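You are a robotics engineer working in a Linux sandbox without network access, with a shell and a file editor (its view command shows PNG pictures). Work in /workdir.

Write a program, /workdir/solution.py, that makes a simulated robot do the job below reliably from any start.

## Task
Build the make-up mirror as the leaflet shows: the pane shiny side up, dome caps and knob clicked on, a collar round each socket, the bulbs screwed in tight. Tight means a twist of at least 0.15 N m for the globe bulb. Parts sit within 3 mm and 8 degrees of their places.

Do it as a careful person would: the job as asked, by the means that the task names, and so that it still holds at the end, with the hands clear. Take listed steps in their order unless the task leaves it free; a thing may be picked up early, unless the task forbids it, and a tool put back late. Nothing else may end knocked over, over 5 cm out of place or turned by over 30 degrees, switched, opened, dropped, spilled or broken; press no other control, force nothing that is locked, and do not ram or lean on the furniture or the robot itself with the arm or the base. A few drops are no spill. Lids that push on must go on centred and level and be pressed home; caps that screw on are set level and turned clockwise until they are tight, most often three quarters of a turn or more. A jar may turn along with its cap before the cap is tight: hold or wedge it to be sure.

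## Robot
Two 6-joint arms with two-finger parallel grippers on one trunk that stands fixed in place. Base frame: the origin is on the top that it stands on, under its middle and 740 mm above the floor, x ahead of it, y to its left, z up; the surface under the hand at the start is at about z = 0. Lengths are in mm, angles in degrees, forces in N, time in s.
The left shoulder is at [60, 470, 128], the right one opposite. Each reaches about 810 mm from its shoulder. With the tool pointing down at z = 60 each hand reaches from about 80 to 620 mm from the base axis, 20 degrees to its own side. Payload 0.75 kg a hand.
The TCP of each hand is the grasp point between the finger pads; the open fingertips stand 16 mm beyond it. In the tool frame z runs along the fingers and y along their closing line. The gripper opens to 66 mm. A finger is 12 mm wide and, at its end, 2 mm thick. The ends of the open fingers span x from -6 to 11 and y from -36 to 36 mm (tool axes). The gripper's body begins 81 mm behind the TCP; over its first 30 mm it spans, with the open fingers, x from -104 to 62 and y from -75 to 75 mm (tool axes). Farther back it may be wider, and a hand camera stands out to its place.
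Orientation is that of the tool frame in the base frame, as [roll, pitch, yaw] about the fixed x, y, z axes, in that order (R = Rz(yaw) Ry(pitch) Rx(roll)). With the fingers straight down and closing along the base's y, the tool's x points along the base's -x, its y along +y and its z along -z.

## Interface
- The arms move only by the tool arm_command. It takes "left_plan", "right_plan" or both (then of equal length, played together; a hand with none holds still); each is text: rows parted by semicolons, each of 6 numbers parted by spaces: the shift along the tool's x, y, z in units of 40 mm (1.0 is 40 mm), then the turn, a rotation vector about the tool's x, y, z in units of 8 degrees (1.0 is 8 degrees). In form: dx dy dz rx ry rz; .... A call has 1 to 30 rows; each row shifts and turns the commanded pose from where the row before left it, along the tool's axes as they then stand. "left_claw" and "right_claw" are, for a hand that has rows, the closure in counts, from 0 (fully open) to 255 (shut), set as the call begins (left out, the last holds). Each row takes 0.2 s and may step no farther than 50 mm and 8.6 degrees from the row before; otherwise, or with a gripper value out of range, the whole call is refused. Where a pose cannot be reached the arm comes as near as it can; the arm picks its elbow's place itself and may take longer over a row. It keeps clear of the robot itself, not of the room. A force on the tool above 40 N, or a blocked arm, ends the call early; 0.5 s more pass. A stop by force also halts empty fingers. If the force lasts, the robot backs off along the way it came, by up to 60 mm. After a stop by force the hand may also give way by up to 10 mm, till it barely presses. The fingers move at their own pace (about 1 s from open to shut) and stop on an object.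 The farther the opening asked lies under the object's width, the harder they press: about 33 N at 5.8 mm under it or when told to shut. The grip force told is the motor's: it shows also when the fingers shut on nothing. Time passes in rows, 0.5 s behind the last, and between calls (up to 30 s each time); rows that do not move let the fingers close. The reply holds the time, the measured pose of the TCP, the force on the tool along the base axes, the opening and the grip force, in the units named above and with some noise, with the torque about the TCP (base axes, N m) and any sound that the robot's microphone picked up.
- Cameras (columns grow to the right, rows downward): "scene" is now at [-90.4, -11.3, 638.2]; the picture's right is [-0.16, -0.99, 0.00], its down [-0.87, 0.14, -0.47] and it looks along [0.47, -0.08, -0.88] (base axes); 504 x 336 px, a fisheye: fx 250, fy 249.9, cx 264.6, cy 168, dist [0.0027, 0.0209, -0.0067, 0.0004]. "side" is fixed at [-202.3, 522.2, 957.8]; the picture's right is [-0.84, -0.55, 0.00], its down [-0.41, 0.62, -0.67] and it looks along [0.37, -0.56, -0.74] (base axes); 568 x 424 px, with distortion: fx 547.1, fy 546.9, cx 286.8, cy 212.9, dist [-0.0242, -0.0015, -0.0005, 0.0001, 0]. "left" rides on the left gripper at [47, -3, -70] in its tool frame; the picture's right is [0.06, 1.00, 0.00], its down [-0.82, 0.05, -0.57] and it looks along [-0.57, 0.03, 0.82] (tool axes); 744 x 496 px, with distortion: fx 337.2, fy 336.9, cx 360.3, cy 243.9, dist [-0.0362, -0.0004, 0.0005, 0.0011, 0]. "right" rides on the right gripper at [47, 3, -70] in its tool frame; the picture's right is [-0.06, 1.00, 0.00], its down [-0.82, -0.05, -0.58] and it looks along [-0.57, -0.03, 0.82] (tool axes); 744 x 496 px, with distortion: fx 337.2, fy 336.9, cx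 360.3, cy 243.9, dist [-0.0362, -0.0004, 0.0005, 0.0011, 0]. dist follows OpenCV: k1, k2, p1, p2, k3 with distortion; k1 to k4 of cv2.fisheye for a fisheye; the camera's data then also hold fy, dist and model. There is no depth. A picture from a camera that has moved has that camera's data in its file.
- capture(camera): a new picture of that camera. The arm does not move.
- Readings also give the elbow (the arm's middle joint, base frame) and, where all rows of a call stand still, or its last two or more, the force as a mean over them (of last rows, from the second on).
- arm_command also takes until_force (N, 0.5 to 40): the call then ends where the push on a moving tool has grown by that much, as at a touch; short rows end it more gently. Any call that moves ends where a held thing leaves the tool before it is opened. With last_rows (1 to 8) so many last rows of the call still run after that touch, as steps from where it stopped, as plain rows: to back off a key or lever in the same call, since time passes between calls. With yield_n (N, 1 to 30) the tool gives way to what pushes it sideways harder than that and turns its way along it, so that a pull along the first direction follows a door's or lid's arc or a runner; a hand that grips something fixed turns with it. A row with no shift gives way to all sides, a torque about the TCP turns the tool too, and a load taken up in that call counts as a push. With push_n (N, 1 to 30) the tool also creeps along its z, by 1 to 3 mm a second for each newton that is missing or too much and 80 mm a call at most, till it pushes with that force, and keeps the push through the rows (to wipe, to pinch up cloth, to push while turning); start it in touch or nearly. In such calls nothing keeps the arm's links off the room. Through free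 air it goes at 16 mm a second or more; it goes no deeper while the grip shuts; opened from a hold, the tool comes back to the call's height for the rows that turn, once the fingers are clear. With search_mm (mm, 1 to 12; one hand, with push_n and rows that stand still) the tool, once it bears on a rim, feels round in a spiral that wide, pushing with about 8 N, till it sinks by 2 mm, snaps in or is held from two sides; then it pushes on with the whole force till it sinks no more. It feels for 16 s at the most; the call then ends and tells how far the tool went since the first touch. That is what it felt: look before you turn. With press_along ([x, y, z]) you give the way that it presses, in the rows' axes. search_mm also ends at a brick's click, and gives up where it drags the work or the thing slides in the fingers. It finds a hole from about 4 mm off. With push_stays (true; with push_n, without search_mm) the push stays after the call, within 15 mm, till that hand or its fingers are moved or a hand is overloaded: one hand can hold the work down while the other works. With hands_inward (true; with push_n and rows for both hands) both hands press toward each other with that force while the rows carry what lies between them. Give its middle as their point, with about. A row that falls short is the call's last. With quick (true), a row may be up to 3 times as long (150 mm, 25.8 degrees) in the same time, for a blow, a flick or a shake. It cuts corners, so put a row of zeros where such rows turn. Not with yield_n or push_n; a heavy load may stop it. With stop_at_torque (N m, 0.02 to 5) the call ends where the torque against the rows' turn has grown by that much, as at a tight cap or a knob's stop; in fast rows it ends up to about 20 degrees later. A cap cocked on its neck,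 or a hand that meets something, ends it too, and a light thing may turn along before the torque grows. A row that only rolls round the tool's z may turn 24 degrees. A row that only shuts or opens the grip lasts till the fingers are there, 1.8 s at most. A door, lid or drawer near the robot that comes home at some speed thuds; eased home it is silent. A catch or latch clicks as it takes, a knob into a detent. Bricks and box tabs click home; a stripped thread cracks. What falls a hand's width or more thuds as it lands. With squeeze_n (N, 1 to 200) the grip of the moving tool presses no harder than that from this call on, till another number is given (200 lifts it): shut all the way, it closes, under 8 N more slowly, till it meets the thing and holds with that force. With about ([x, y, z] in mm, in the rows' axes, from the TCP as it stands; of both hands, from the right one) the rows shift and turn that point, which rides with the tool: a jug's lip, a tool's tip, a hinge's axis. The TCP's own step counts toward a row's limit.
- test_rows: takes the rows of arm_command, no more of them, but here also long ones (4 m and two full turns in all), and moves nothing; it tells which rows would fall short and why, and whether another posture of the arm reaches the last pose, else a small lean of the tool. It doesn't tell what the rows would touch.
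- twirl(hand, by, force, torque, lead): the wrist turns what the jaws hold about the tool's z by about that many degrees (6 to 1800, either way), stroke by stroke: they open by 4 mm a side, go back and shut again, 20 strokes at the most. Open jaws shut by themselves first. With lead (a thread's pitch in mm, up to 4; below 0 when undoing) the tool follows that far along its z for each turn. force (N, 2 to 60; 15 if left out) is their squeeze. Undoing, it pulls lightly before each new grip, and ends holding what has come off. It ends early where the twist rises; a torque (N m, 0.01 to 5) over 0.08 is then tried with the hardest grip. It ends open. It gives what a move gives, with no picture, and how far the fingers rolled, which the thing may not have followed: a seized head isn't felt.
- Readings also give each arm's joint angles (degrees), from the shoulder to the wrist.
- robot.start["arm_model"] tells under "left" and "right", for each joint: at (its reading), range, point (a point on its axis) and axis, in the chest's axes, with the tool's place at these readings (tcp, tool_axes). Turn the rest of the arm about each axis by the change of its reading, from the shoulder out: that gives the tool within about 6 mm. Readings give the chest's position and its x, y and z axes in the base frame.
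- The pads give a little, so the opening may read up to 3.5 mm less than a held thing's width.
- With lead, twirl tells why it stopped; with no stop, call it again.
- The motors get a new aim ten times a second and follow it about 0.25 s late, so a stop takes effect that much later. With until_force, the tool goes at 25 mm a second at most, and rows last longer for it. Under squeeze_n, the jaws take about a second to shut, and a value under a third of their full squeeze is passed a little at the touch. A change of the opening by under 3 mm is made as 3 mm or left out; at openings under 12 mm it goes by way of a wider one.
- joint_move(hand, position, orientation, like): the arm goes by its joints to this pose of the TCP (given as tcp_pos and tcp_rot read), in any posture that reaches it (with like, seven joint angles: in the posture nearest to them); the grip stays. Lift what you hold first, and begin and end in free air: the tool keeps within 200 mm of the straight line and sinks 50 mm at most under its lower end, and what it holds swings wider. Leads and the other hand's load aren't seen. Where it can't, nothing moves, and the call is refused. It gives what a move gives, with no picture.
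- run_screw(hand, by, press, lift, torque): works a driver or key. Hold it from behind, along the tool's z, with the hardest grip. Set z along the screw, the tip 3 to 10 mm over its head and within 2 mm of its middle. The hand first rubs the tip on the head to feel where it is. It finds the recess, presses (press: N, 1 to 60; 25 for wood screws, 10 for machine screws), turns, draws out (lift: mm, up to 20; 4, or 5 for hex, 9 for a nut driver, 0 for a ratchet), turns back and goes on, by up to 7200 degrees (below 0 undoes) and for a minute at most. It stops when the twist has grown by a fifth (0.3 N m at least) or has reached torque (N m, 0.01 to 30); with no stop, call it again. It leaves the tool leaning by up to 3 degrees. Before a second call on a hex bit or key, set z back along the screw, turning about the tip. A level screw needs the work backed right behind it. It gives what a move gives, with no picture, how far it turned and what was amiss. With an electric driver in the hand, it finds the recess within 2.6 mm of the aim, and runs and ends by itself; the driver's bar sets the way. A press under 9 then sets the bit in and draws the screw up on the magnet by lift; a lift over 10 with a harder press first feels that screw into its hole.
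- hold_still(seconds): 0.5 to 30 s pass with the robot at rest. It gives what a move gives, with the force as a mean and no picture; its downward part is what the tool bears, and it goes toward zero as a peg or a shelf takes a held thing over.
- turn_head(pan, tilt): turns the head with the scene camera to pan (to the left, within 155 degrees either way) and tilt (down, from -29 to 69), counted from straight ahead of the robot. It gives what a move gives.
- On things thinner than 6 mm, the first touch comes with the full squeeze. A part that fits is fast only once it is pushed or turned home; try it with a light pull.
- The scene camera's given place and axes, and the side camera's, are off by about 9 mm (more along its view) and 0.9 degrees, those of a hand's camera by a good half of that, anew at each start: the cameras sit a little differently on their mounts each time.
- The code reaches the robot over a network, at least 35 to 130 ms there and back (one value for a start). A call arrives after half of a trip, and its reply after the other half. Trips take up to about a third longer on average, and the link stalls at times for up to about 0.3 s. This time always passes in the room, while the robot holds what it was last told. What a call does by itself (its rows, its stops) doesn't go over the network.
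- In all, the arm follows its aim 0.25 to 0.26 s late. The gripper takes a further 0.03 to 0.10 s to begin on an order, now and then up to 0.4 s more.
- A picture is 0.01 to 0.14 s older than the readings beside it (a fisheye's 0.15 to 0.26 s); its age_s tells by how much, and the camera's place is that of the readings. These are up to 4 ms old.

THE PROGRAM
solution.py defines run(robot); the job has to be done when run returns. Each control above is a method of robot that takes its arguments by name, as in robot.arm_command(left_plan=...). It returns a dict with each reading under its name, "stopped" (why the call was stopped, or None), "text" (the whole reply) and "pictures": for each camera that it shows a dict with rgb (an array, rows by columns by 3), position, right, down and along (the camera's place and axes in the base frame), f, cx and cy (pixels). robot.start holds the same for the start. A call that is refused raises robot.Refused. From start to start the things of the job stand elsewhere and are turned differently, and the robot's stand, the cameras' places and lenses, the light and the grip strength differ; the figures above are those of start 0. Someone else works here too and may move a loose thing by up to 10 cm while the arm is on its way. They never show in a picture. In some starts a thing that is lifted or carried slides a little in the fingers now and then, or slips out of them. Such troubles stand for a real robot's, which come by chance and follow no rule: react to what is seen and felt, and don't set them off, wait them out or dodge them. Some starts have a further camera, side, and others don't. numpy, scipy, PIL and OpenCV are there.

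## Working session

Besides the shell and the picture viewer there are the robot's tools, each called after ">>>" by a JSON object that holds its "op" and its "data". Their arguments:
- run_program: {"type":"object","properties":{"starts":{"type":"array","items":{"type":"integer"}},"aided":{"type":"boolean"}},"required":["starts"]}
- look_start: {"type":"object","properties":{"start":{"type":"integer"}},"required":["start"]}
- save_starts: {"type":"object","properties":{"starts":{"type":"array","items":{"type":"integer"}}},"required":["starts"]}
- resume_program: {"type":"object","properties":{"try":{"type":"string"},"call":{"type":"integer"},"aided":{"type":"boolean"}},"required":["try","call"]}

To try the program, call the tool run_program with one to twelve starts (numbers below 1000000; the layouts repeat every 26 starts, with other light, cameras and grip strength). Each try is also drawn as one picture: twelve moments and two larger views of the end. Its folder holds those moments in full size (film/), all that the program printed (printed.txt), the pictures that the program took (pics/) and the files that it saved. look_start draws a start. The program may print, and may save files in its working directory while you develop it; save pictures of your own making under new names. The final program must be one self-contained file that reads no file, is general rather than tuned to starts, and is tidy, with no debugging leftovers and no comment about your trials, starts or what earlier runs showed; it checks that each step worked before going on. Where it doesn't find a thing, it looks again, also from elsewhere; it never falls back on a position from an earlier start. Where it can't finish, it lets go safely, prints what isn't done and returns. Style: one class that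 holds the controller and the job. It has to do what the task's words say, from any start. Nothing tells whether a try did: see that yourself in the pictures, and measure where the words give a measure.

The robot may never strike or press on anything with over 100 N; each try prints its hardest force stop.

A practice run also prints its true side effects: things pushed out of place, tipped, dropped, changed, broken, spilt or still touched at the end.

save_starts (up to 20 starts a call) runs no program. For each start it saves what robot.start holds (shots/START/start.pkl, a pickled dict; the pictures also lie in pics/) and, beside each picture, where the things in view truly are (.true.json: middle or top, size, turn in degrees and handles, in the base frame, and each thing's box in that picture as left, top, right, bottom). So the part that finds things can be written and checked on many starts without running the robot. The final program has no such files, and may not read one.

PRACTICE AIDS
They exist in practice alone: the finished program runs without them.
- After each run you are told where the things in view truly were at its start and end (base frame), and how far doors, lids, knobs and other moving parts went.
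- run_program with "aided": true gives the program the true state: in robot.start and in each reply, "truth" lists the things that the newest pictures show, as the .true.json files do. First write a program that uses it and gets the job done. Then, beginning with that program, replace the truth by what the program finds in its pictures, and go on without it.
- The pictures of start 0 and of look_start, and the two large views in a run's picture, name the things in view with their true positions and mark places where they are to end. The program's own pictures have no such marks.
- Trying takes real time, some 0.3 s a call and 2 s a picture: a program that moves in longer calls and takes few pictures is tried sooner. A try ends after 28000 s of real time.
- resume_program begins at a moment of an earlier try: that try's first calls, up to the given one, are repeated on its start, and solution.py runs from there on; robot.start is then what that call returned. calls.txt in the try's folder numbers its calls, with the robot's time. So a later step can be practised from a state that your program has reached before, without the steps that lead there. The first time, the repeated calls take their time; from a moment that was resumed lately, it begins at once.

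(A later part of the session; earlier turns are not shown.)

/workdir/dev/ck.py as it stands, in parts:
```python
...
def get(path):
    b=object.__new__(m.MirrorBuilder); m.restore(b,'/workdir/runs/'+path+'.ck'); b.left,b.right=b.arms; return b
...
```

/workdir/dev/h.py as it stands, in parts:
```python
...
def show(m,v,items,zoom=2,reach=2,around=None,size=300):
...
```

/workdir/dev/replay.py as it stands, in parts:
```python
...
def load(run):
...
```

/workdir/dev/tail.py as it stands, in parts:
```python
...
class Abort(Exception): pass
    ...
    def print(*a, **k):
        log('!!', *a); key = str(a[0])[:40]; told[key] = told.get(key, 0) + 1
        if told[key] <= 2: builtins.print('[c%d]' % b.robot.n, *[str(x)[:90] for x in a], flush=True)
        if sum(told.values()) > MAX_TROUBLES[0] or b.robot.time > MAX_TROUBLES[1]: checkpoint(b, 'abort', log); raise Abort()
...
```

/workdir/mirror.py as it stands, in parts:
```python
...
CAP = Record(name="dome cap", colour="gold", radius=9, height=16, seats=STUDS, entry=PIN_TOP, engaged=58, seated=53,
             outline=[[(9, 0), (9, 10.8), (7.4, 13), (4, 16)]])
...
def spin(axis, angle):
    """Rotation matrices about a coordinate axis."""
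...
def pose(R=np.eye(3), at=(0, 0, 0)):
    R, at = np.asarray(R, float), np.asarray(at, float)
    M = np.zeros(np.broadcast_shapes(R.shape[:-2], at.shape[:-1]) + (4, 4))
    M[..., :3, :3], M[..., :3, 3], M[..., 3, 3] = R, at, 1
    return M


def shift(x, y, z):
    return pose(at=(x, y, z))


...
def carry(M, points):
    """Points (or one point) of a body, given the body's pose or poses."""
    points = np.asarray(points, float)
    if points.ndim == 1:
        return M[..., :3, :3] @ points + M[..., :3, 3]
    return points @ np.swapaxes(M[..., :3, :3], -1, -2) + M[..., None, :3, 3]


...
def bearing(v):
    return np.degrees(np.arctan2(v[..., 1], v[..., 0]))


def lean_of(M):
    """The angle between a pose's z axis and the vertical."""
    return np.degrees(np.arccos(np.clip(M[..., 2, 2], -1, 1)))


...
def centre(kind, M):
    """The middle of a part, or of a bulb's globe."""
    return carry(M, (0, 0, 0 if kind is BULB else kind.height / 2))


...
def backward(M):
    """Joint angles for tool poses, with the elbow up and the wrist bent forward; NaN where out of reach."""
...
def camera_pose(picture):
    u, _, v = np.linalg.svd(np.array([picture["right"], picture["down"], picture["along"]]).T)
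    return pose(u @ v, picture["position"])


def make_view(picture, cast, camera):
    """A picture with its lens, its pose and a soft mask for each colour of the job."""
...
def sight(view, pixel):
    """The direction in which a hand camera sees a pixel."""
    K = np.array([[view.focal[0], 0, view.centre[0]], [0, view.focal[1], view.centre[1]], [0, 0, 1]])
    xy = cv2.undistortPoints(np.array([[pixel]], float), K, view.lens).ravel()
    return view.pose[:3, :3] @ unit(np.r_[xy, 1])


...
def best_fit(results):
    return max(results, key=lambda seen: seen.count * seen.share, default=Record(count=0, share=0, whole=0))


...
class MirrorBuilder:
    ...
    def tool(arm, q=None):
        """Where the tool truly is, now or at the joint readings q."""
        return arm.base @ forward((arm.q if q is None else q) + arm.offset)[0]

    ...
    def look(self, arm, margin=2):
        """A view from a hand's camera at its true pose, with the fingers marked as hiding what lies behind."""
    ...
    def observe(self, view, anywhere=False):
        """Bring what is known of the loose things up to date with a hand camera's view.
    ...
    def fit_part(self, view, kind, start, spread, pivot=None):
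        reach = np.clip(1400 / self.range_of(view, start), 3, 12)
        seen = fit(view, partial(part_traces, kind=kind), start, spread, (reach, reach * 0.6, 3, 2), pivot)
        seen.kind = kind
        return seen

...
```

>>> {"op": "run_program", "data": {"starts": [171,184,185,186,187,188]}}

```text
start 171: the program ran to its end; ended at 1406 s after 764 calls; force stops 0; side effects: none; picture: runs/044_start171/film.png
truly, at the start (base frame, mm): mirror frame middle [292.0, 30.0, 31.0], turned 178.0 degrees; mirror pane middle [431.0, 407.0, 33.0], turned -67.0 degrees; socket collar middle [290.0, -316.0, 8.0], turned -72.0 degrees; socket collar middle [652.0, -247.0, 8.0], turned -86.0 degrees; socket collar middle [147.0, -327.0, 8.0], turned -170.0 degrees; socket collar middle [242.0, -180.0, 8.0], turned 169.0 degrees; socket collar middle [323.0, -169.0, 8.0], turned 111.0 degrees; socket collar middle [558.0, -324.0, 8.0], turned 119.0 degrees; dome cap middle [144.0, 358.0, 8.0], turned -100.0 degrees; dome cap middle [457.0, 225.0, 8.0], turned -50.0 degrees; dome cap middle [153.0, 277.0, 8.0], turned 2.0 degrees; dome cap middle [313.0, 236.0, 8.0], turned -167.0 degrees; dimmer knob middle [75.0, 149.0, 9.0], turned -95.0 degrees; globe bulb middle [138.0, -173.0, 18.0], turned 23.0 degrees; globe bulb middle [393.0, -270.0, 48.0], turned -90.0 degrees; globe bulb middle [288.0, -469.0, 18.0], turned -52.0 degrees
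truly, at the end (base frame, mm): mirror frame middle [291.0, 30.0, 31.0], turned 178.0 degrees; mirror pane middle [290.0, 13.0, 51.0], turned 178.0 degrees; socket collar middle [424.0, 106.0, 40.0], turned 38.0 degrees; socket collar middle [165.0, 115.0, 40.0], turned 24.0 degrees; socket collar middle [162.0, 35.0, 40.0], turned 110.0 degrees; socket collar middle [160.0, -45.0, 40.0], turned 120.0 degrees; socket collar middle [419.0, -54.0, 40.0], turned 111.0 degrees; socket collar middle [422.0, 26.0, 40.0], turned -111.0 degrees; dome cap middle [354.0, -61.0, 61.0], turned 61.0 degrees; dome cap middle [359.0, 81.0, 61.0], turned -70.0 degrees; dome cap middle [222.0, -57.0, 61.0], turned 112.0 degrees; dome cap middle [227.0, 85.0, 61.0], turned 173.0 degrees; dimmer knob middle [295.0, 128.0, 44.0], turned -46.0 degrees; globe bulb middle [419.0, -54.0, 74.0], turned -130.0 degrees; globe bulb middle [421.0, 26.0, 74.0], turned -147.0 degrees; globe bulb middle [164.0, 115.0, 74.0], turned -58.0 degrees
[c764] The mirror is built.

start 184: the program ran to its end; ended at 1422 s after 779 calls; force stops 0; side effects: none; picture: runs/044_start184/film.png
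truly, at the start (base frame, mm): mirror frame middle [281.0, 34.0, 31.0], turned -174.0 degrees; mirror pane middle [423.0, 287.0, 33.0], turned -87.0 degrees; socket collar middle [102.0, -180.0, 8.0], turned -154.0 degrees; socket collar middle [209.0, -230.0, 8.0], turned 84.0 degrees; socket collar middle [96.0, -259.0, 8.0], turned 86.0 degrees; socket collar middle [258.0, -396.0, 8.0], turned -23.0 degrees; socket collar middle [289.0, -306.0, 8.0], turned -85.0 degrees; socket collar middle [216.0, -293.0, 8.0], turned -98.0 degrees; dome cap middle [173.0, 340.0, 8.0], turned -46.0 degrees; dome cap middle [188.0, 245.0, 8.0], turned 174.0 degrees; dome cap middle [334.0, 450.0, 8.0], turned -127.0 degrees; dome cap middle [197.0, 397.0, 8.0], turned 19.0 degrees; dimmer knob middle [278.0, 219.0, 9.0], turned 131.0 degrees; globe bulb middle [567.0, -215.0, 18.0], turned 70.0 degrees; globe bulb middle [393.0, -270.0, 48.0], turned -90.0 degrees; globe bulb middle [446.0, -462.0, 18.0], turned -33.0 degrees
truly, at the end (base frame, mm): mirror frame middle [281.0, 34.0, 31.0], turned -174.0 degrees; mirror pane middle [283.0, 16.0, 51.0], turned -174.0 degrees; socket collar middle [403.0, 127.0, 40.0], turned 104.0 degrees; socket collar middle [160.0, -59.0, 40.0], turned 24.0 degrees; socket collar middle [411.0, 47.0, 40.0], turned -54.0 degrees; socket collar middle [144.0, 101.0, 40.0], turned -62.0 degrees; socket collar middle [419.0, -32.0, 40.0], turned 165.0 degrees; socket collar middle [152.0, 20.0, 40.0], turned -138.0 degrees; dome cap middle [224.0, -61.0, 61.0], turned 76.0 degrees; dome cap middle [210.0, 80.0, 61.0], turned 175.0 degrees; dome cap middle [341.0, 93.0, 61.0], turned -176.0 degrees; dome cap middle [356.0, -48.0, 61.0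], turned 179.0 degrees; dimmer knob middle [271.0, 131.0, 44.0], turned 123.0 degrees; globe bulb middle [418.0, -32.0, 74.0], turned -86.0 degrees; globe bulb middle [160.0, -59.0, 74.0], turned -63.0 degrees; globe bulb middle [152.0, 21.0, 74.0], turned 6.0 degrees
[c779] The mirror is built.

start 185: the program ran to its end; ended at 1452 s after 773 calls; force stops 0; side effects: none; picture: runs/044_start185/film.png
truly, at the start (base frame, mm): mirror frame middle [317.0, 82.0, 31.0], turned -91.0 degrees; mirror pane middle [388.0, 436.0, 33.0], turned -90.0 degrees; socket collar middle [240.0, -228.0, 8.0], turned 172.0 degrees; socket collar middle [494.0, -393.0, 8.0], turned -168.0 degrees; socket collar middle [179.0, -198.0, 8.0], turned 38.0 degrees; socket collar middle [19.0, -219.0, 8.0], turned -42.0 degrees; socket collar middle [261.0, -158.0, 8.0], turned 74.0 degrees; socket collar middle [192.0, -328.0, 8.0], turned -140.0 degrees; dome cap middle [228.0, 397.0, 8.0], turned 82.0 degrees; dome cap middle [172.0, 337.0, 8.0], turned 158.0 degrees; dimmer knob middle [286.0, 306.0, 9.0], turned 57.0 degrees; globe bulb middle [99.0, -8.0, 18.0], turned -114.0 degrees; globe bulb middle [370.0, -376.0, 18.0], turned 119.0 degrees; globe bulb middle [94.0, -291.0, 18.0], turned 45.0 degrees; globe bulb middle [417.0, -146.0, 48.0], turned -90.0 degrees; globe bulb middle [533.0, -286.0, 18.0], turned 86.0 degrees
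truly, at the end (base frame, mm): mirror frame middle [317.0, 83.0, 31.0], turned -90.0 degrees; mirror pane middle [335.0, 84.0, 51.0], turned -90.0 degrees; socket collar middle [396.0, -48.0, 40.0], turned 173.0 degrees; socket collar middle [316.0, -48.0, 40.0], turned -119.0 degrees; socket collar middle [397.0, 212.0, 40.0], turned -12.0 degrees; socket collar middle [237.0, 214.0, 40.0], turned -141.0 degrees; socket collar middle [236.0, -47.0, 40.0], turned 74.0 degrees; socket collar middle [318.0, 213.0, 40.0], turned -69.0 degrees; dome cap middle [264.0, 149.0, 61.0], turned 51.0 degrees; dome cap middle [263.0, 17.0, 61.0], turned 179.0 degrees; dome cap middle [406.0, 148.0, 61.0], turned 136.0 degrees; dimmer knob middle [219.0, 83.0, 44.0], turned -42.0 degrees; globe bulb middle [237.0, 213.0, 74.0], turned -74.0 degrees; globe bulb middle [316.0, -47.0, 74.0], turned -117.0 degrees; globe bulb middle [397.0, 213.0, 74.0], turned -3.0 degrees; globe bulb middle [396.0, -47.0, 74.0], turned 26.0 degrees
[c623] the right arm stays 7 mm off its goal
[c773] The mirror is built.

start 186: the program ran to its end; ended at 1419 s after 775 calls; force stops 0; side effects: none; picture: runs/044_start186/film.png
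truly, at the start (base frame, mm): mirror frame middle [345.0, 150.0, 31.0], turned -90.0 degrees; mirror pane middle [317.0, 493.0, 33.0], turned -101.0 degrees; socket collar middle [294.0, -247.0, 8.0], turned 96.0 degrees; socket collar middle [312.0, -167.0, 8.0], turned -152.0 degrees; socket collar middle [480.0, -328.0, 8.0], turned -178.0 degrees; socket collar middle [399.0, -358.0, 8.0], turned -84.0 degrees; socket collar middle [164.0, -1.0, 8.0], turned -179.0 degrees; socket collar middle [306.0, -87.0, 8.0], turned 90.0 degrees; dome cap middle [523.0, 294.0, 8.0], turned 104.0 degrees; dome cap middle [165.0, 337.0, 8.0], turned 152.0 degrees; dome cap middle [521.0, 346.0, 8.0], turned 177.0 degrees; dome cap middle [173.0, 595.0, 8.0], turned 90.0 degrees; dimmer knob middle [181.0, 231.0, 9.0], turned -69.0 degrees; globe bulb middle [219.0, -301.0, 18.0], turned -24.0 degrees; globe bulb middle [560.0, -131.0, 18.0], turned -115.0 degrees; globe bulb middle [170.0, -177.0, 18.0], turned 176.0 degrees
truly, at the end (base frame, mm): mirror frame middle [345.0, 150.0, 31.0], turned -90.0 degrees; mirror pane middle [363.0, 151.0, 51.0], turned -90.0 degrees; socket collar middle [266.0, 281.0, 40.0], turned 136.0 degrees; socket collar middle [426.0, 21.0, 40.0], turned 67.0 degrees; socket collar middle [346.0, 280.0, 40.0], turned -107.0 degrees; socket collar middle [265.0, 21.0, 40.0], turned -74.0 degrees; socket collar middle [426.0, 280.0, 40.0], turned -150.0 degrees; socket collar middle [346.0, 21.0, 40.0], turned 100.0 degrees; dome cap middle [292.0, 216.0, 61.0], turned 153.0 degrees; dome cap middle [434.0, 217.0, 61.0], turned 159.0 degrees; dome cap middle [292.0, 84.0, 61.0], turned 29.0 degrees; dimmer knob middle [247.0, 150.0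, 44.0], turned -70.0 degrees; globe bulb middle [265.0, 280.0, 74.0], turned -62.0 degrees; globe bulb middle [345.0, 280.0, 74.0], turned -101.0 degrees; globe bulb middle [425.0, 21.0, 74.0], turned -115.0 degrees; globe bulb middle [425.0, 281.0, 74.0], turned -56.0 degrees
[c775] The mirror is built.

start 187: the program ran to its end; ended at 1387 s after 742 calls; force stops 0; side effects: none; picture: runs/044_start187/film.png
truly, at the start (base frame, mm): mirror frame middle [347.0, 41.0, 31.0], turned -88.0 degrees; mirror pane middle [467.0, 386.0, 33.0], turned -80.0 degrees; socket collar middle [74.0, -208.0, 8.0], turned 94.0 degrees; socket collar middle [137.0, -196.0, 8.0], turned -93.0 degrees; socket collar middle [234.0, -279.0, 8.0], turned -85.0 degrees; socket collar middle [652.0, -247.0, 8.0], turned 81.0 degrees; socket collar middle [149.0, -369.0, 8.0], turned -31.0 degrees; socket collar middle [76.0, -63.0, 8.0], turned -22.0 degrees; dome cap middle [209.0, 249.0, 8.0], turned -105.0 degrees; dome cap middle [504.0, 249.0, 8.0], turned 30.0 degrees; dome cap middle [124.0, 330.0, 8.0], turned -40.0 degrees; dome cap middle [154.0, 104.0, 8.0], turned 135.0 degrees; dimmer knob middle [277.0, 465.0, 9.0], turned 146.0 degrees; globe bulb middle [311.0, -247.0, 18.0], turned -83.0 degrees; globe bulb middle [262.0, -455.0, 18.0], turned -156.0 degrees; globe bulb middle [489.0, -421.0, 18.0], turned -1.0 degrees
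truly, at the end (base frame, mm): mirror frame middle [347.0, 42.0, 31.0], turned -88.0 degrees; mirror pane middle [365.0, 42.0, 51.0], turned -87.0 degrees; socket collar middle [262.0, 169.0, 40.0], turned -6.0 degrees; socket collar middle [352.0, -89.0, 40.0], turned -145.0 degrees; socket collar middle [273.0, -91.0, 40.0], turned -76.0 degrees; socket collar middle [433.0, -85.0, 40.0], turned 102.0 degrees; socket collar middle [341.0, 171.0, 40.0], turned 135.0 degrees; socket collar middle [422.0, 175.0, 40.0], turned 27.0 degrees; dome cap middle [291.0, 105.0, 61.0], turned -105.0 degrees; dome cap middle [433.0, 111.0, 61.0], turned 9.0 degrees; dome cap middle [439.0, -21.0, 61.0], turned 128.0 degrees; dome cap middle [297.0, -27.0, 61.0], turned -155.0 degrees; dimmer knob middle [249.0, 38.0, 44.0], turned 26.0 degrees; globe bulb middle [422.0, 175.0, 74.0], turned 161.0 degrees; globe bulb middle [432.0, -85.0, 74.0], turned -125.0 degrees; globe bulb middle [342.0, 171.0, 74.0], turned -102.0 degrees
[c389] the collar does not enter its seat
[c742] The mirror is built.

start 188: the program ran to its end; ended at 1531 s after 811 calls; force stops 0; side effects: none; picture: runs/044_start188/film.png
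truly, at the start (base frame, mm): mirror frame middle [345.0, 50.0, 31.0], turned -90.0 degrees; mirror pane middle [415.0, 349.0, 33.0], turned -74.0 degrees; socket collar middle [86.0, -333.0, 8.0], turned -109.0 degrees; socket collar middle [256.0, -173.0, 8.0], turned -25.0 degrees; socket collar middle [159.0, -312.0, 8.0], turned -91.0 degrees; socket collar middle [82.0, -105.0, 8.0], turned 63.0 degrees; socket collar middle [220.0, -270.0, 8.0], turned 169.0 degrees; socket collar middle [268.0, -442.0, 8.0], turned -78.0 degrees; dome cap middle [124.0, 303.0, 8.0], turned 8.0 degrees; dome cap middle [358.0, 253.0, 8.0], turned -151.0 degrees; dome cap middle [530.0, 171.0, 8.0], turned -19.0 degrees; dome cap middle [330.0, 486.0, 8.0], turned -158.0 degrees; dimmer knob middle [507.0, 251.0, 9.0], turned -17.0 degrees; globe bulb middle [321.0, -215.0, 18.0], turned -114.0 degrees; globe bulb middle [625.0, -304.0, 18.0], turned 107.0 degrees; globe bulb middle [96.0, -238.0, 18.0], turned -73.0 degrees
truly, at the end (base frame, mm): mirror frame middle [345.0, 50.0, 31.0], turned -90.0 degrees; mirror pane middle [363.0, 51.0, 51.0], turned -90.0 degrees; socket collar middle [346.0, 179.0, 40.0], turned 166.0 degrees; socket collar middle [345.0, -80.0, 40.0], turned -35.0 degrees; socket collar middle [266.0, 181.0, 40.0], turned 129.0 degrees; socket collar middle [426.0, 179.0, 40.0], turned 65.0 degrees; socket collar middle [264.0, -80.0, 40.0], turned 166.0 degrees; socket collar middle [424.0, -81.0, 40.0], turned -38.0 degrees; dome cap middle [292.0, -16.0, 61.0], turned 80.0 degrees; dome cap middle [434.0, -17.0, 61.0], turned -113.0 degrees; dome cap middle [434.0, 115.0, 61.0], turned -27.0 degrees; dome cap middle [292.0, 116.0, 61.0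], turned 142.0 degrees; dimmer knob middle [247.0, 50.0, 44.0], turned -91.0 degrees; globe bulb middle [425.0, -81.0, 74.0], turned -120.0 degrees; globe bulb middle [345.0, -80.0, 74.0], turned -145.0 degrees; globe bulb middle [345.0, 180.0, 74.0], turned -110.0 degrees
[c236] the right arm was stopped: stopped in row 6 (right hand): the held thing left the tool; th
[c426] the right arm stays 6 mm off its goal
[c436] the right arm stays 4 mm off its goal
[c811] The mirror is built.
```

```bash
cd /workdir; sed -n 1,110p src/c_motion.py; cat dev/ck.py; ls runs/044_start171
```

```text
class MirrorBuilder:
    """The controller and the job. A step that goes wrong raises RuntimeError, and is then tried anew."""

    def __init__(self, robot):
        self.robot = robot
        self.casts = {}
        self.frame = self.leaflet = self.rack = self.pane = self.rest = None
        self.pane_fitted = False
        self.loose, self.fitted = [], []
        self.snapped = False
        self.frame_in_doubt = False
        self.searches = 0
        self.shunned = []  # tool poses at which something went wrong; plans keep away from them
        self.left, self.right = self.arms = [self.new_arm("left", 1), self.new_arm("right", -1)]
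        self.busy = self.left
        self.read(robot.start)
        for arm in self.arms:
            camera = camera_pose(robot.start["pictures"][arm.name])
            arm.mount = arm.read_mount = inv(arm.shoulder @ forward(arm.q)[0]) @ camera

    # ---- Arms ----

    @staticmethod
    def new_arm(name, side):
        """base, offset and mount are the true shoulder, joint zeros and camera, once calibrated."""
        shoulder = shift(60, 470 * side, 128)
        return Record(name=name, side=side, shoulder=shoulder, base=shoulder, offset=np.zeros(6), mount=None,
                      read_mount=None, q=None, sense=np.zeros(6), width=OPEN_WIDTH, held=None, calibrated=False,
                      range=JOINT_RANGE if side > 0 else np.sort(JOINT_RANGE * MIRRORED, axis=0),
                      home=np.array([12 * side, -12, 82, 0, 105, 0.]))

    def read(self, reply):
        for arm in self.arms:
            roll, pitch, yaw = reply[arm.name + "_tcp_rot"]
            tool = pose(spin(2, yaw) @ spin(1, pitch) @ spin(0, roll), reply[arm.name + "_tcp_pos"])
            q = backward(inv(arm.shoulder) @ tool)
            if not np.isfinite(q).all():
                q = np.delete(reply[arm.name + "_joint angles"], 2) * (MIRRORED if arm.side > 0 else 1)
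            arm.q, arm.width = q, reply[arm.name + "_gripper_width"]
        self.snapped |= "snap" in str(reply.get("heard"))
        return reply

    def holder(self):
        return next((arm for arm in self.arms if arm.held), None)

    def nearest_arm(self, point):
        return min(self.arms, key=lambda arm: norm((point - arm.base[:3, 3])[:2]))

    def other(self, arm):
        return self.right if arm is self.left else self.left

    @staticmethod
    def tool(arm, q=None):
        """Where the tool truly is, now or at the joint readings q."""
        return arm.base @ forward((arm.q if q is None else q) + arm.offset)[0]

    @staticmethod
    def joints(arm, tool):
        """The joint readings at which the tool truly has these poses; NaN where it cannot."""
        true = backward(inv(arm.base) @ tool)
        q = true - arm.offset
        allowed = ((q > arm.range[0]) & (q < arm.range[1])).all(-1) & (true[..., 2] > STRAIGHTEST_ELBOW)
        return np.where(allowed[..., None], q, np.nan)

    @staticmethod
    def leeway(arm, q):
        """How far each joint is from the end of its range."""
        return np.minimum(q - arm.range[0], arm.range[1] - q)

    def command(self, arm, rows, width=None, **options):
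        self.busy = arm
        for first in range(0, len(rows), 30):
            options[arm.name + "_plan"] = "; ".join(" ".join("%.5f" % v for v in row) for row in rows[first:first + 30])
            if width is not None:
                options[arm.name + "_claw"] = int(round(255 * (1 - np.clip(width / OPEN_WIDTH, 0, 1))))
            reply = self.read(self.robot.arm_command(**options))
            if reply["stopped"]:
                break
        return reply

    def drive(self, arm, goals, width=None, pace=1.0, rest=None):
        """Move through these joint angles, with the command leading the joints by their lag.

        rest: the share of the lead for friction that stays once the arm is there; under all of it the joints creep on.
        """
        corners = np.vstack([arm.q, goals])
        path = np.vstack([np.linspace(a, b, int(abs(b - a).max()) + 2)[:-1] for a, b in zip(corners, corners[1:])]
                         + [corners[-1]])
        tools = forward(path)[0]
        steps = untwist(inv(tools[:-1]) @ tools[1:])
        length = np.r_[0, np.cumsum(np.maximum(norm(steps[:, :3], axis=1) / 45, norm(steps[:, 3:], axis=1) / 8) + 1e-9)]
        count = int(length[-1] / pace + 1.9)
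        share = np.cumsum(np.r_[0.5, np.ones(count - 2), 0.4] if count > 1 else [1])
        stops = np.stack([np.interp(share / share[-1] * length[-1], length, joint) for joint in path.T], 1)
        commands, last = [arm.q + joint_lag(arm.q, arm.sense)], arm.q
        for q in stops:
            moving = abs(q - last) > 0.04
            arm.sense, last = np.where(moving, np.sign(q - last), arm.sense), np.where(moving, q, last)
            commands.append(q + joint_lag(q, arm.sense))
        commands += commands[-1:] * 2
        if rest is not None:
            arm.sense = np.zeros(6) + rest
            commands += [commands[-1], stops[-1] + joint_lag(stops[-1], arm.sense)]
        reply = self.command(arm, rows_between(forward(commands)[0]), width)
        if reply["stopped"]:
            raise RuntimeError("the %s arm was stopped: %s" % (arm.name, reply["stopped"]))
        return reply

    def line(self, arm, start, end):
        """Joint angles along the straight way between two poses of the tool."""
import sys,types,pickle,time; sys.path[:0]=['/workdir/tmp','/workdir']
m=types.ModuleType('m'); exec(compile(open('/workdir/mirror.py').read()+'\n'+open('/workdir/dev/tail.py').read(),'mirror.py','exec'),vars(m))
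globals().update({k:v for k,v in vars(m).items() if not k.startswith('__')})
def get(path):
    b=object.__new__(m.MirrorBuilder); m.restore(b,'/workdir/runs/'+path+'.ck'); b.left,b.right=b.arms; return b
tilt=lambda T:180-lean_of(T)
calls.txt
film
film.png
log.pkl
pics
printed.txt
solution.py
step0.ck
step1.ck
step2.ck
step3.ck
step4.ck
step5.ck
step6.ck
trace.txt
```

```bash
cd /workdir/dev; cat > r2.py <<'E'
from ck import *
import json
from h import show
def pic(name,run='043_start171'):
    p=json.load(open(f'/workdir/runs/{run}/pics/{name}.json')); p['rgb']=cv2.imread(f'/workdir/runs/{run}/pics/{name}.png')[...,::-1].copy(); return p
def view(b,name,width):
    arm=b.left; p=pic(name); cam=camera_pose(p)
    arm.q=backward(inv(arm.shoulder)@cam@inv(arm.read_mount)); arm.width=width
    b.capture=lambda c: make_view(p,b.casts[c],cam)
    return b.look(arm)
if __name__=='__main__':
    b=get('044_start171/step2'); b.loose=[]
    kind=CAP
    for name in '109_left','116_left','129_left','137_left','139_left','141_left':
        v=view(b,name,38 if name>'138' else 66)
        f=b.fit_resting
        def fr(v,kind,middle):
            centring=shift(0,0,-kind.height/2)
            up=b.fit_part(v,kind,pose(at=middle)@centring,(6,6,1,0,0,0))
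            raised=middle+(0,0,kind.radius-kind.height/2)
            tr=[b.fit_part(v,kind,pose(spin(2,y)@spin(1,90),raised)@centring,(6,6,1,0,0,10),pose(at=raised)) for y in range(0,360,20)]
            print('   ',kind.name,middle,'upright',up.count,round(up.share,2),[(int(bearing(x.pose[:3,2])),round(float(x.share),2)) for x in tr])
            return f(v,kind,middle)
        b.fit_resting=fr
        print(name); b.observe(v); del b.fit_resting
        for p in b.loose: print('  ->',p.kind.name,p.pose[:3,3],'axis',p.pose[:3,2],'tool',v.tool[:3,:3].T@p.pose[:3,2],round(p.share,2),round(p.doubt))
    cv2.imwrite('/workdir/tmp/a.png',np.hstack([cv2.imread(f'/workdir/runs/043_start171/pics/{n}.png') for n in ('129_left','137_left')]))
E
OMP_NUM_THREADS=1 python r2.py
```

```text
109_left
    dome cap [449.87 231.81   8.  ] upright 60 0.94 [(-2, 0.36), (19, 0.34), (45, 0.48), (62, 0.5), (80, 0.58), (90, 0.58), (114, 0.33), (138, 0.39), (155, 0.33), (-169, 0.42), (-157, 0.55), (-146, 0.48), (-120, 0.64), (-102, 0.56), (-79, 0.5), (-60, 0.47), (-41, 0.48), (-19, 0.41)]
  -> dome cap [449.8  231.32   0.1 ] axis [0. 0. 1.] tool [-0. -0. -1.] 0.94 155
116_left
    collar [ 233.25 -173.44    8.  ] upright 23 0.32 [(-13, 0.4), (14, 0.07), (37, 0.26), (58, 0.22), (79, 0.26), (102, 0.1), (129, 0.16), (143, 0.28), (157, 0.34), (167, 0.4), (-168, 0.14), (-147, 0.27), (-120, 0.23), (-101, 0.29), (-74, 0.13), (-49, 0.16), (-36, 0.27), (-23, 0.65)]
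  -> dome cap [449.8  231.32   0.1 ] axis [0. 0. 1.] tool [-0.  0. -1.] 0.94 155
129_left
    dome cap [305.85 240.61   8.  ] upright 62 0.97 [(-2, 0.33), (24, 0.47), (44, 0.47), (63, 0.59), (76, 0.56), (96, 0.44), (119, 0.48), (141, 0.36), (160, 0.34), (-173, 0.55), (-162, 0.55), (-147, 0.47), (-123, 0.53), (-101, 0.59), (-77, 0.5), (-60, 0.52), (-47, 0.55), (-22, 0.44)]
    knob [328.33 191.6    9.  ] upright 13 0.36 [(-8, 0.4), (9, 0.18), (49, 0.32), (59, 0.32), (84, 0.5), (84, 0.52), (133, 0.33), (153, 0.29), (168, 0.44), (172, 0.41), (-164, 0.14), (-129, 0.32), (-120, 0.35), (-95, 0.44), (-95, 0.48), (-47, 0.33), (-25, 0.3), (-12, 0.44)]
  -> dome cap [449.8  231.32   0.1 ] axis [0. 0. 1.] tool [ 0. -0. -1.] 0.94 155
  -> dome cap [305.62 240.19   0.14] axis [0. 0. 1.] tool [ 0. -0. -1.] 0.97 145
137_left
    dome cap [345.88 217.14   8.  ] upright 21 0.75 [(5, 0.59), (20, 0.52), (43, 0.52), (59, 0.52), (89, 0.72), (99, 0.66), (118, 0.59), (147, 0.93), (153, 0.83), (178, 0.62), (-161, 0.66), (-142, 0.52), (-114, 0.66), (-104, 0.59), (-79, 0.55), (-62, 0.48), (-34, 0.52), (-20, 0.41)]
    knob [ 66.03 151.17   9.  ] upright 31 1.0 [(13, 0.87), (22, 0.97), (29, 0.9), (53, 0.42), (83, 0.43), (94, 0.37), (129, 0.47), (135, 0.5), (162, 0.52), (-166, 0.87), (-159, 0.94), (-151, 0.9), (-127, 0.52), (-94, 0.37), (-85, 0.43), (-52, 0.4), (-44, 0.43), (-13, 0.48)]
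  -> dome cap [449.8  231.32   0.1 ] axis [0. 0. 1.] tool [ 0.25 -0.   -0.97] 0.94 155
  -> bulb [ 118.07 -175.83   22.66] axis [-0.79 -0.6  -0.15] tool [-0.99  0.12 -0.1 ] 0.81 863
  -> dome cap [351.92 213.27   8.84] axis [-0.84  0.54  0.  ] tool [-0.45 -0.89 -0.12] 0.93 376
  -> knob [ 65.58 150.91  -0.06] axis [0. 0. 1.] tool [ 0.25 -0.   -0.97] 1.0 418
139_left
    dome cap [346.84 215.78   8.  ] upright 25 0.39 [(6, 0.44), (16, 0.41), (48, 0.47), (52, 0.48), (66, 0.39), (99, 0.52), (133, 0.56), (142, 0.78), (143, 0.78), (174, 0.48), (-156, 0.42), (-123, 0.53), (-121, 0.58), (-117, 0.52), (-86, 0.38), (-65, 0.27), (-35, 0.41), (-22, 0.27)]
  -> dome cap [449.8  231.32   0.1 ] axis [0. 0. 1.] tool [ 0. -0. -1.] 0.94 155
  -> bulb [ 118.07 -175.83   22.66] axis [-0.79 -0.6  -0.15] tool [-0.96 -0.22  0.15] 0.81 863
  -> dome cap [351.92 213.27   8.84] axis [-0.84  0.54  0.  ] tool [-0.13 -0.99  0.  ] 0.93 376
  -> knob [ 65.58 150.91  -0.06] axis [0. 0. 1.] tool [ 0. -0. -1.] 1.0 418
141_left
    dome cap [347.16 216.51   8.  ] upright 27 0.42 [(7, 0.42), (23, 0.38), (49, 0.52), (50, 0.48), (87, 0.45), (100, 0.55), (144, 0.7), (145, 0.72), (147, 0.62), (170, 0.38), (-166, 0.53), (-120, 0.58), (-117, 0.59), (-114, 0.42), (-84, 0.41), (-52, 0.27), (-35, 0.52), (-31, 0.48)]
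  -> bulb [ 118.07 -175.83   22.66] axis [-0.79 -0.6  -0.15] tool [-0.72 -0.67  0.16] 0.81 863
  -> dome cap [351.92 213.27   8.84] axis [-0.84  0.54  0.  ] tool [ 0.38 -0.92  0.  ] 0.93 376
  -> knob [ 65.58 150.91  -0.06] axis [0. 0. 1.] tool [-0. -0. -1.] 1.0 418
```

View /workdir/tmp/a.png

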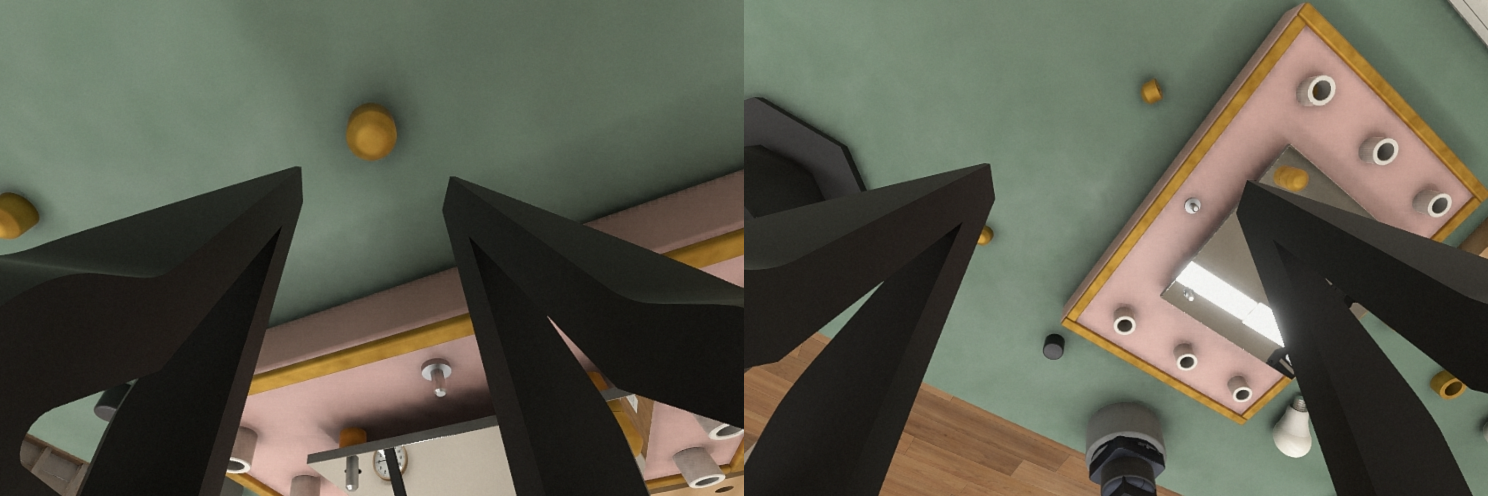

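```bash
cd /workdir/dev; cat > r3.py <<'E'
from r2 import *
b=get('044_start171/step2'); b.loose=[]
ims=[]
for name,px,w in ('139_left',(370,137),38),('141_left',(373,134),38),('148_left',(380,177),15),('400_left',(383,172),15):
    v=view(b,name,w)
    ray=sight(v,px)
    if w>20: mid=v.pose[:3,3]+ray*(9-v.pose[2,3])/ray[2]
    else: mid=carry(v.tool,(3.8,0,11.7)); mid=v.pose[:3,3]+ray*norm(mid-v.pose[:3,3])
    best=[]
    for y in range(0,360,15):
      for l in (60,90,120):
        s=pose(spin(2,y)@spin(1,l),mid)@shift(0,0,-8)
        best.append(b.fit_part(v,CAP,s,(6,6,6,10,10,10),pose(at=mid)))
    r=best_fit(best); print(name,r.share,r.count,centre(CAP,r.pose),r.pose[:3,2],lean_of(r.pose),v.tool[:3,:3].T@r.pose[:3,2])
    ims.append(show(m,v,[(partial(part_traces,kind=CAP),r.pose)],zoom=6,around=centre(CAP,r.pose),size=300))
cv2.imwrite('/workdir/tmp/a.png',np.vstack([np.hstack(ims[:2]),np.hstack(ims[2:])]))
E
OMP_NUM_THREADS=1 python r3.py; cd ..; for f in runs/04[014]_*/trace.txt; do awk '/ plan /{k=$4} / pick True/{if(k=="dome")print $NF}' $f; done | sort -n | uniq -c | tr '\n' ';'
```

```text
139_left 1.0 64 [346.04 216.86  10.  ] [-0.75  0.64  0.16] 80.93604407781261 [ 0.01 -0.99 -0.15]
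141_left 0.984375 63 [346.51 217.44  10.24] [-0.82  0.56 -0.13] 97.65498531900745 [ 0.41 -0.9   0.13]
148_left 0.9761904761904762 41 [222.04  82.17  88.62] [-0.87 -0.39 -0.32] 108.56074826753189 [-0.13 -0.95  0.3 ]
400_left 0.9777777777777777 44 [350.22 258.98  48.69] [-0.58 -0.82 -0.01] 90.65907517929418 [ 0.09 -1.    0.04]
      4 16.5;     21 16.6;     35 16.7;     33 16.8;     17 16.9;     10 17.0;      2 17.1;
```

View /workdir/tmp/a.png

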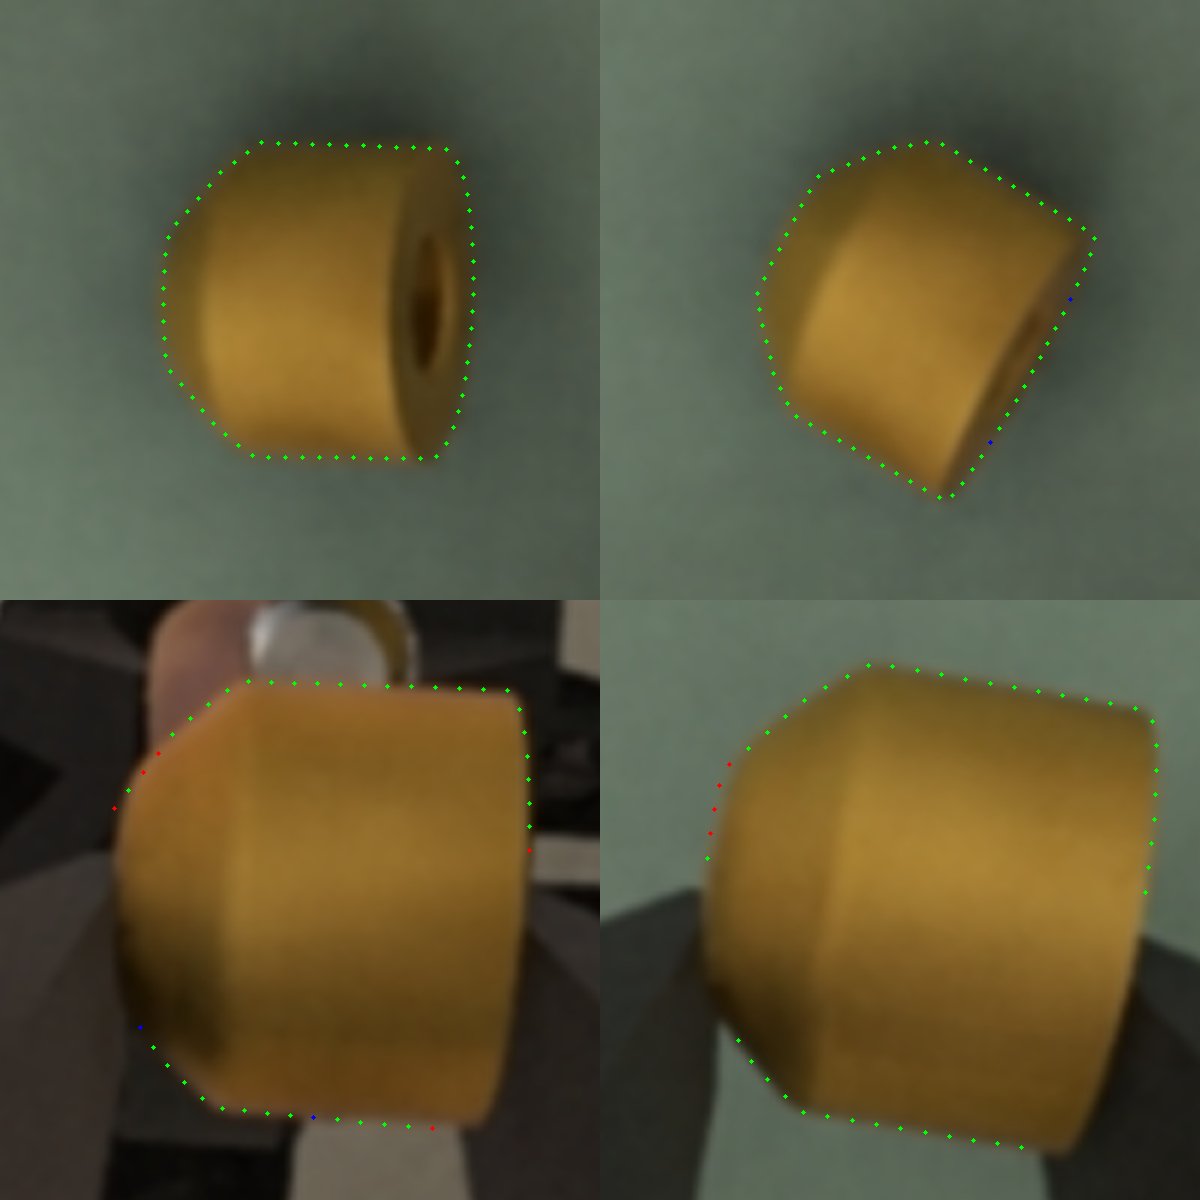

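```bash
cd /workdir/dev; cat > r4.py <<'E'
from r2 import *
b=get('044_start171/step2'); b.loose=[]
ims=[]
for name,mid in ('139_left',[346.84,215.78,8]),('141_left',[347.16,216.51,8]):
    v=view(b,name,38); mid=np.array(mid,float); raised=mid+(0,0,1)
    for spread in (6,6,1,0,0,10),(6,6,2,3,3,10):
        tr=[b.fit_part(v,CAP,pose(spin(2,y)@spin(1,90),raised)@shift(0,0,-8),spread,pose(at=raised)) for y in range(0,360,20)]
        r=best_fit(tr); print(name,spread,r.share,r.count,centre(CAP,r.pose),bearing(r.pose[:3,2]),lean_of(r.pose))
        ims.append(show(m,v,[(partial(part_traces,kind=CAP),r.pose)],zoom=6,around=centre(CAP,r.pose),size=250))
        r=b.fit_part(v,CAP,r.pose,spread,pose(at=centre(CAP,r.pose))); print('   again',r.share,r.count,centre(CAP,r.pose),bearing(r.pose[:3,2]),lean_of(r.pose))
cv2.imwrite('/workdir/tmp/a.png',np.vstack([np.hstack(ims[:2]),np.hstack(ims[2:])]))
E
OMP_NUM_THREADS=1 python r4.py; grep -n "^def solve" -A22 ../src/a_geometry.py
```

```text
139_left (6, 6, 1, 0, 0, 10) 0.796875 51 [346.15 216.79   9.91] 142.2997901680703 90.0
   again 0.796875 51 [346.24 216.89  10.34] 142.56702507161359 90.0
139_left (6, 6, 2, 3, 3, 10) 1.0 64 [346.18 216.92  10.31] 139.64423709661526 82.82584872521983
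   again 1.0 64 [346.1  216.91  10.19] 140.28572183135367 81.30238036008959
141_left (6, 6, 1, 0, 0, 10) 0.71875 46 [346.34 217.04   8.5 ] 144.3760532903265 90.0
   again 0.6875 44 [346.3  216.88   8.06] 146.3121067923653 90.0
141_left (6, 6, 2, 3, 3, 10) 0.9375 60 [346.36 217.14   8.89] 145.82880677915298 94.55523517742793
   again 0.921875 59 [346.45 217.29   9.57] 146.41887860072035 96.31602992055814
230:def solve(misfit, x, steps, scale=np.inf):
231-    """Gauss-Newton with a unit prior on x; misfits well over `scale` count little."""
232-    for _ in range(steps):
233-        r = misfit(x)
234-        J = np.stack([(misfit(x + 1e-3 * e) - r) / 1e-3 for e in np.eye(len(x))], 1)
235-        weighted = J.T / (1 + (r / scale) ** 2)
236-        x = x - np.linalg.solve(weighted @ J + np.eye(len(x)), weighted @ r + x)
237-    return x
238-
239-
240-def by_cost(options):
241-    """The options that are possible, the cheapest first."""
242-    return sorted((option for option in options if np.isfinite(option.cost)), key=lambda option: option.cost)
243-
244-
245-def cheapest(options):
246-    return next(iter(by_cost(options)), None)
247-
248-
249-def block(M, half, top, rounding=0, bottom=-100, lean=0):
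250-    """An obstacle: an upright rounded box about a pose, which may lean along the pose's x."""
251-    return M[0, 3], M[1, 3], np.radians(bearing(M[:3, 0])), half[0], half[1], rounding, bottom, top, lean
252-
```

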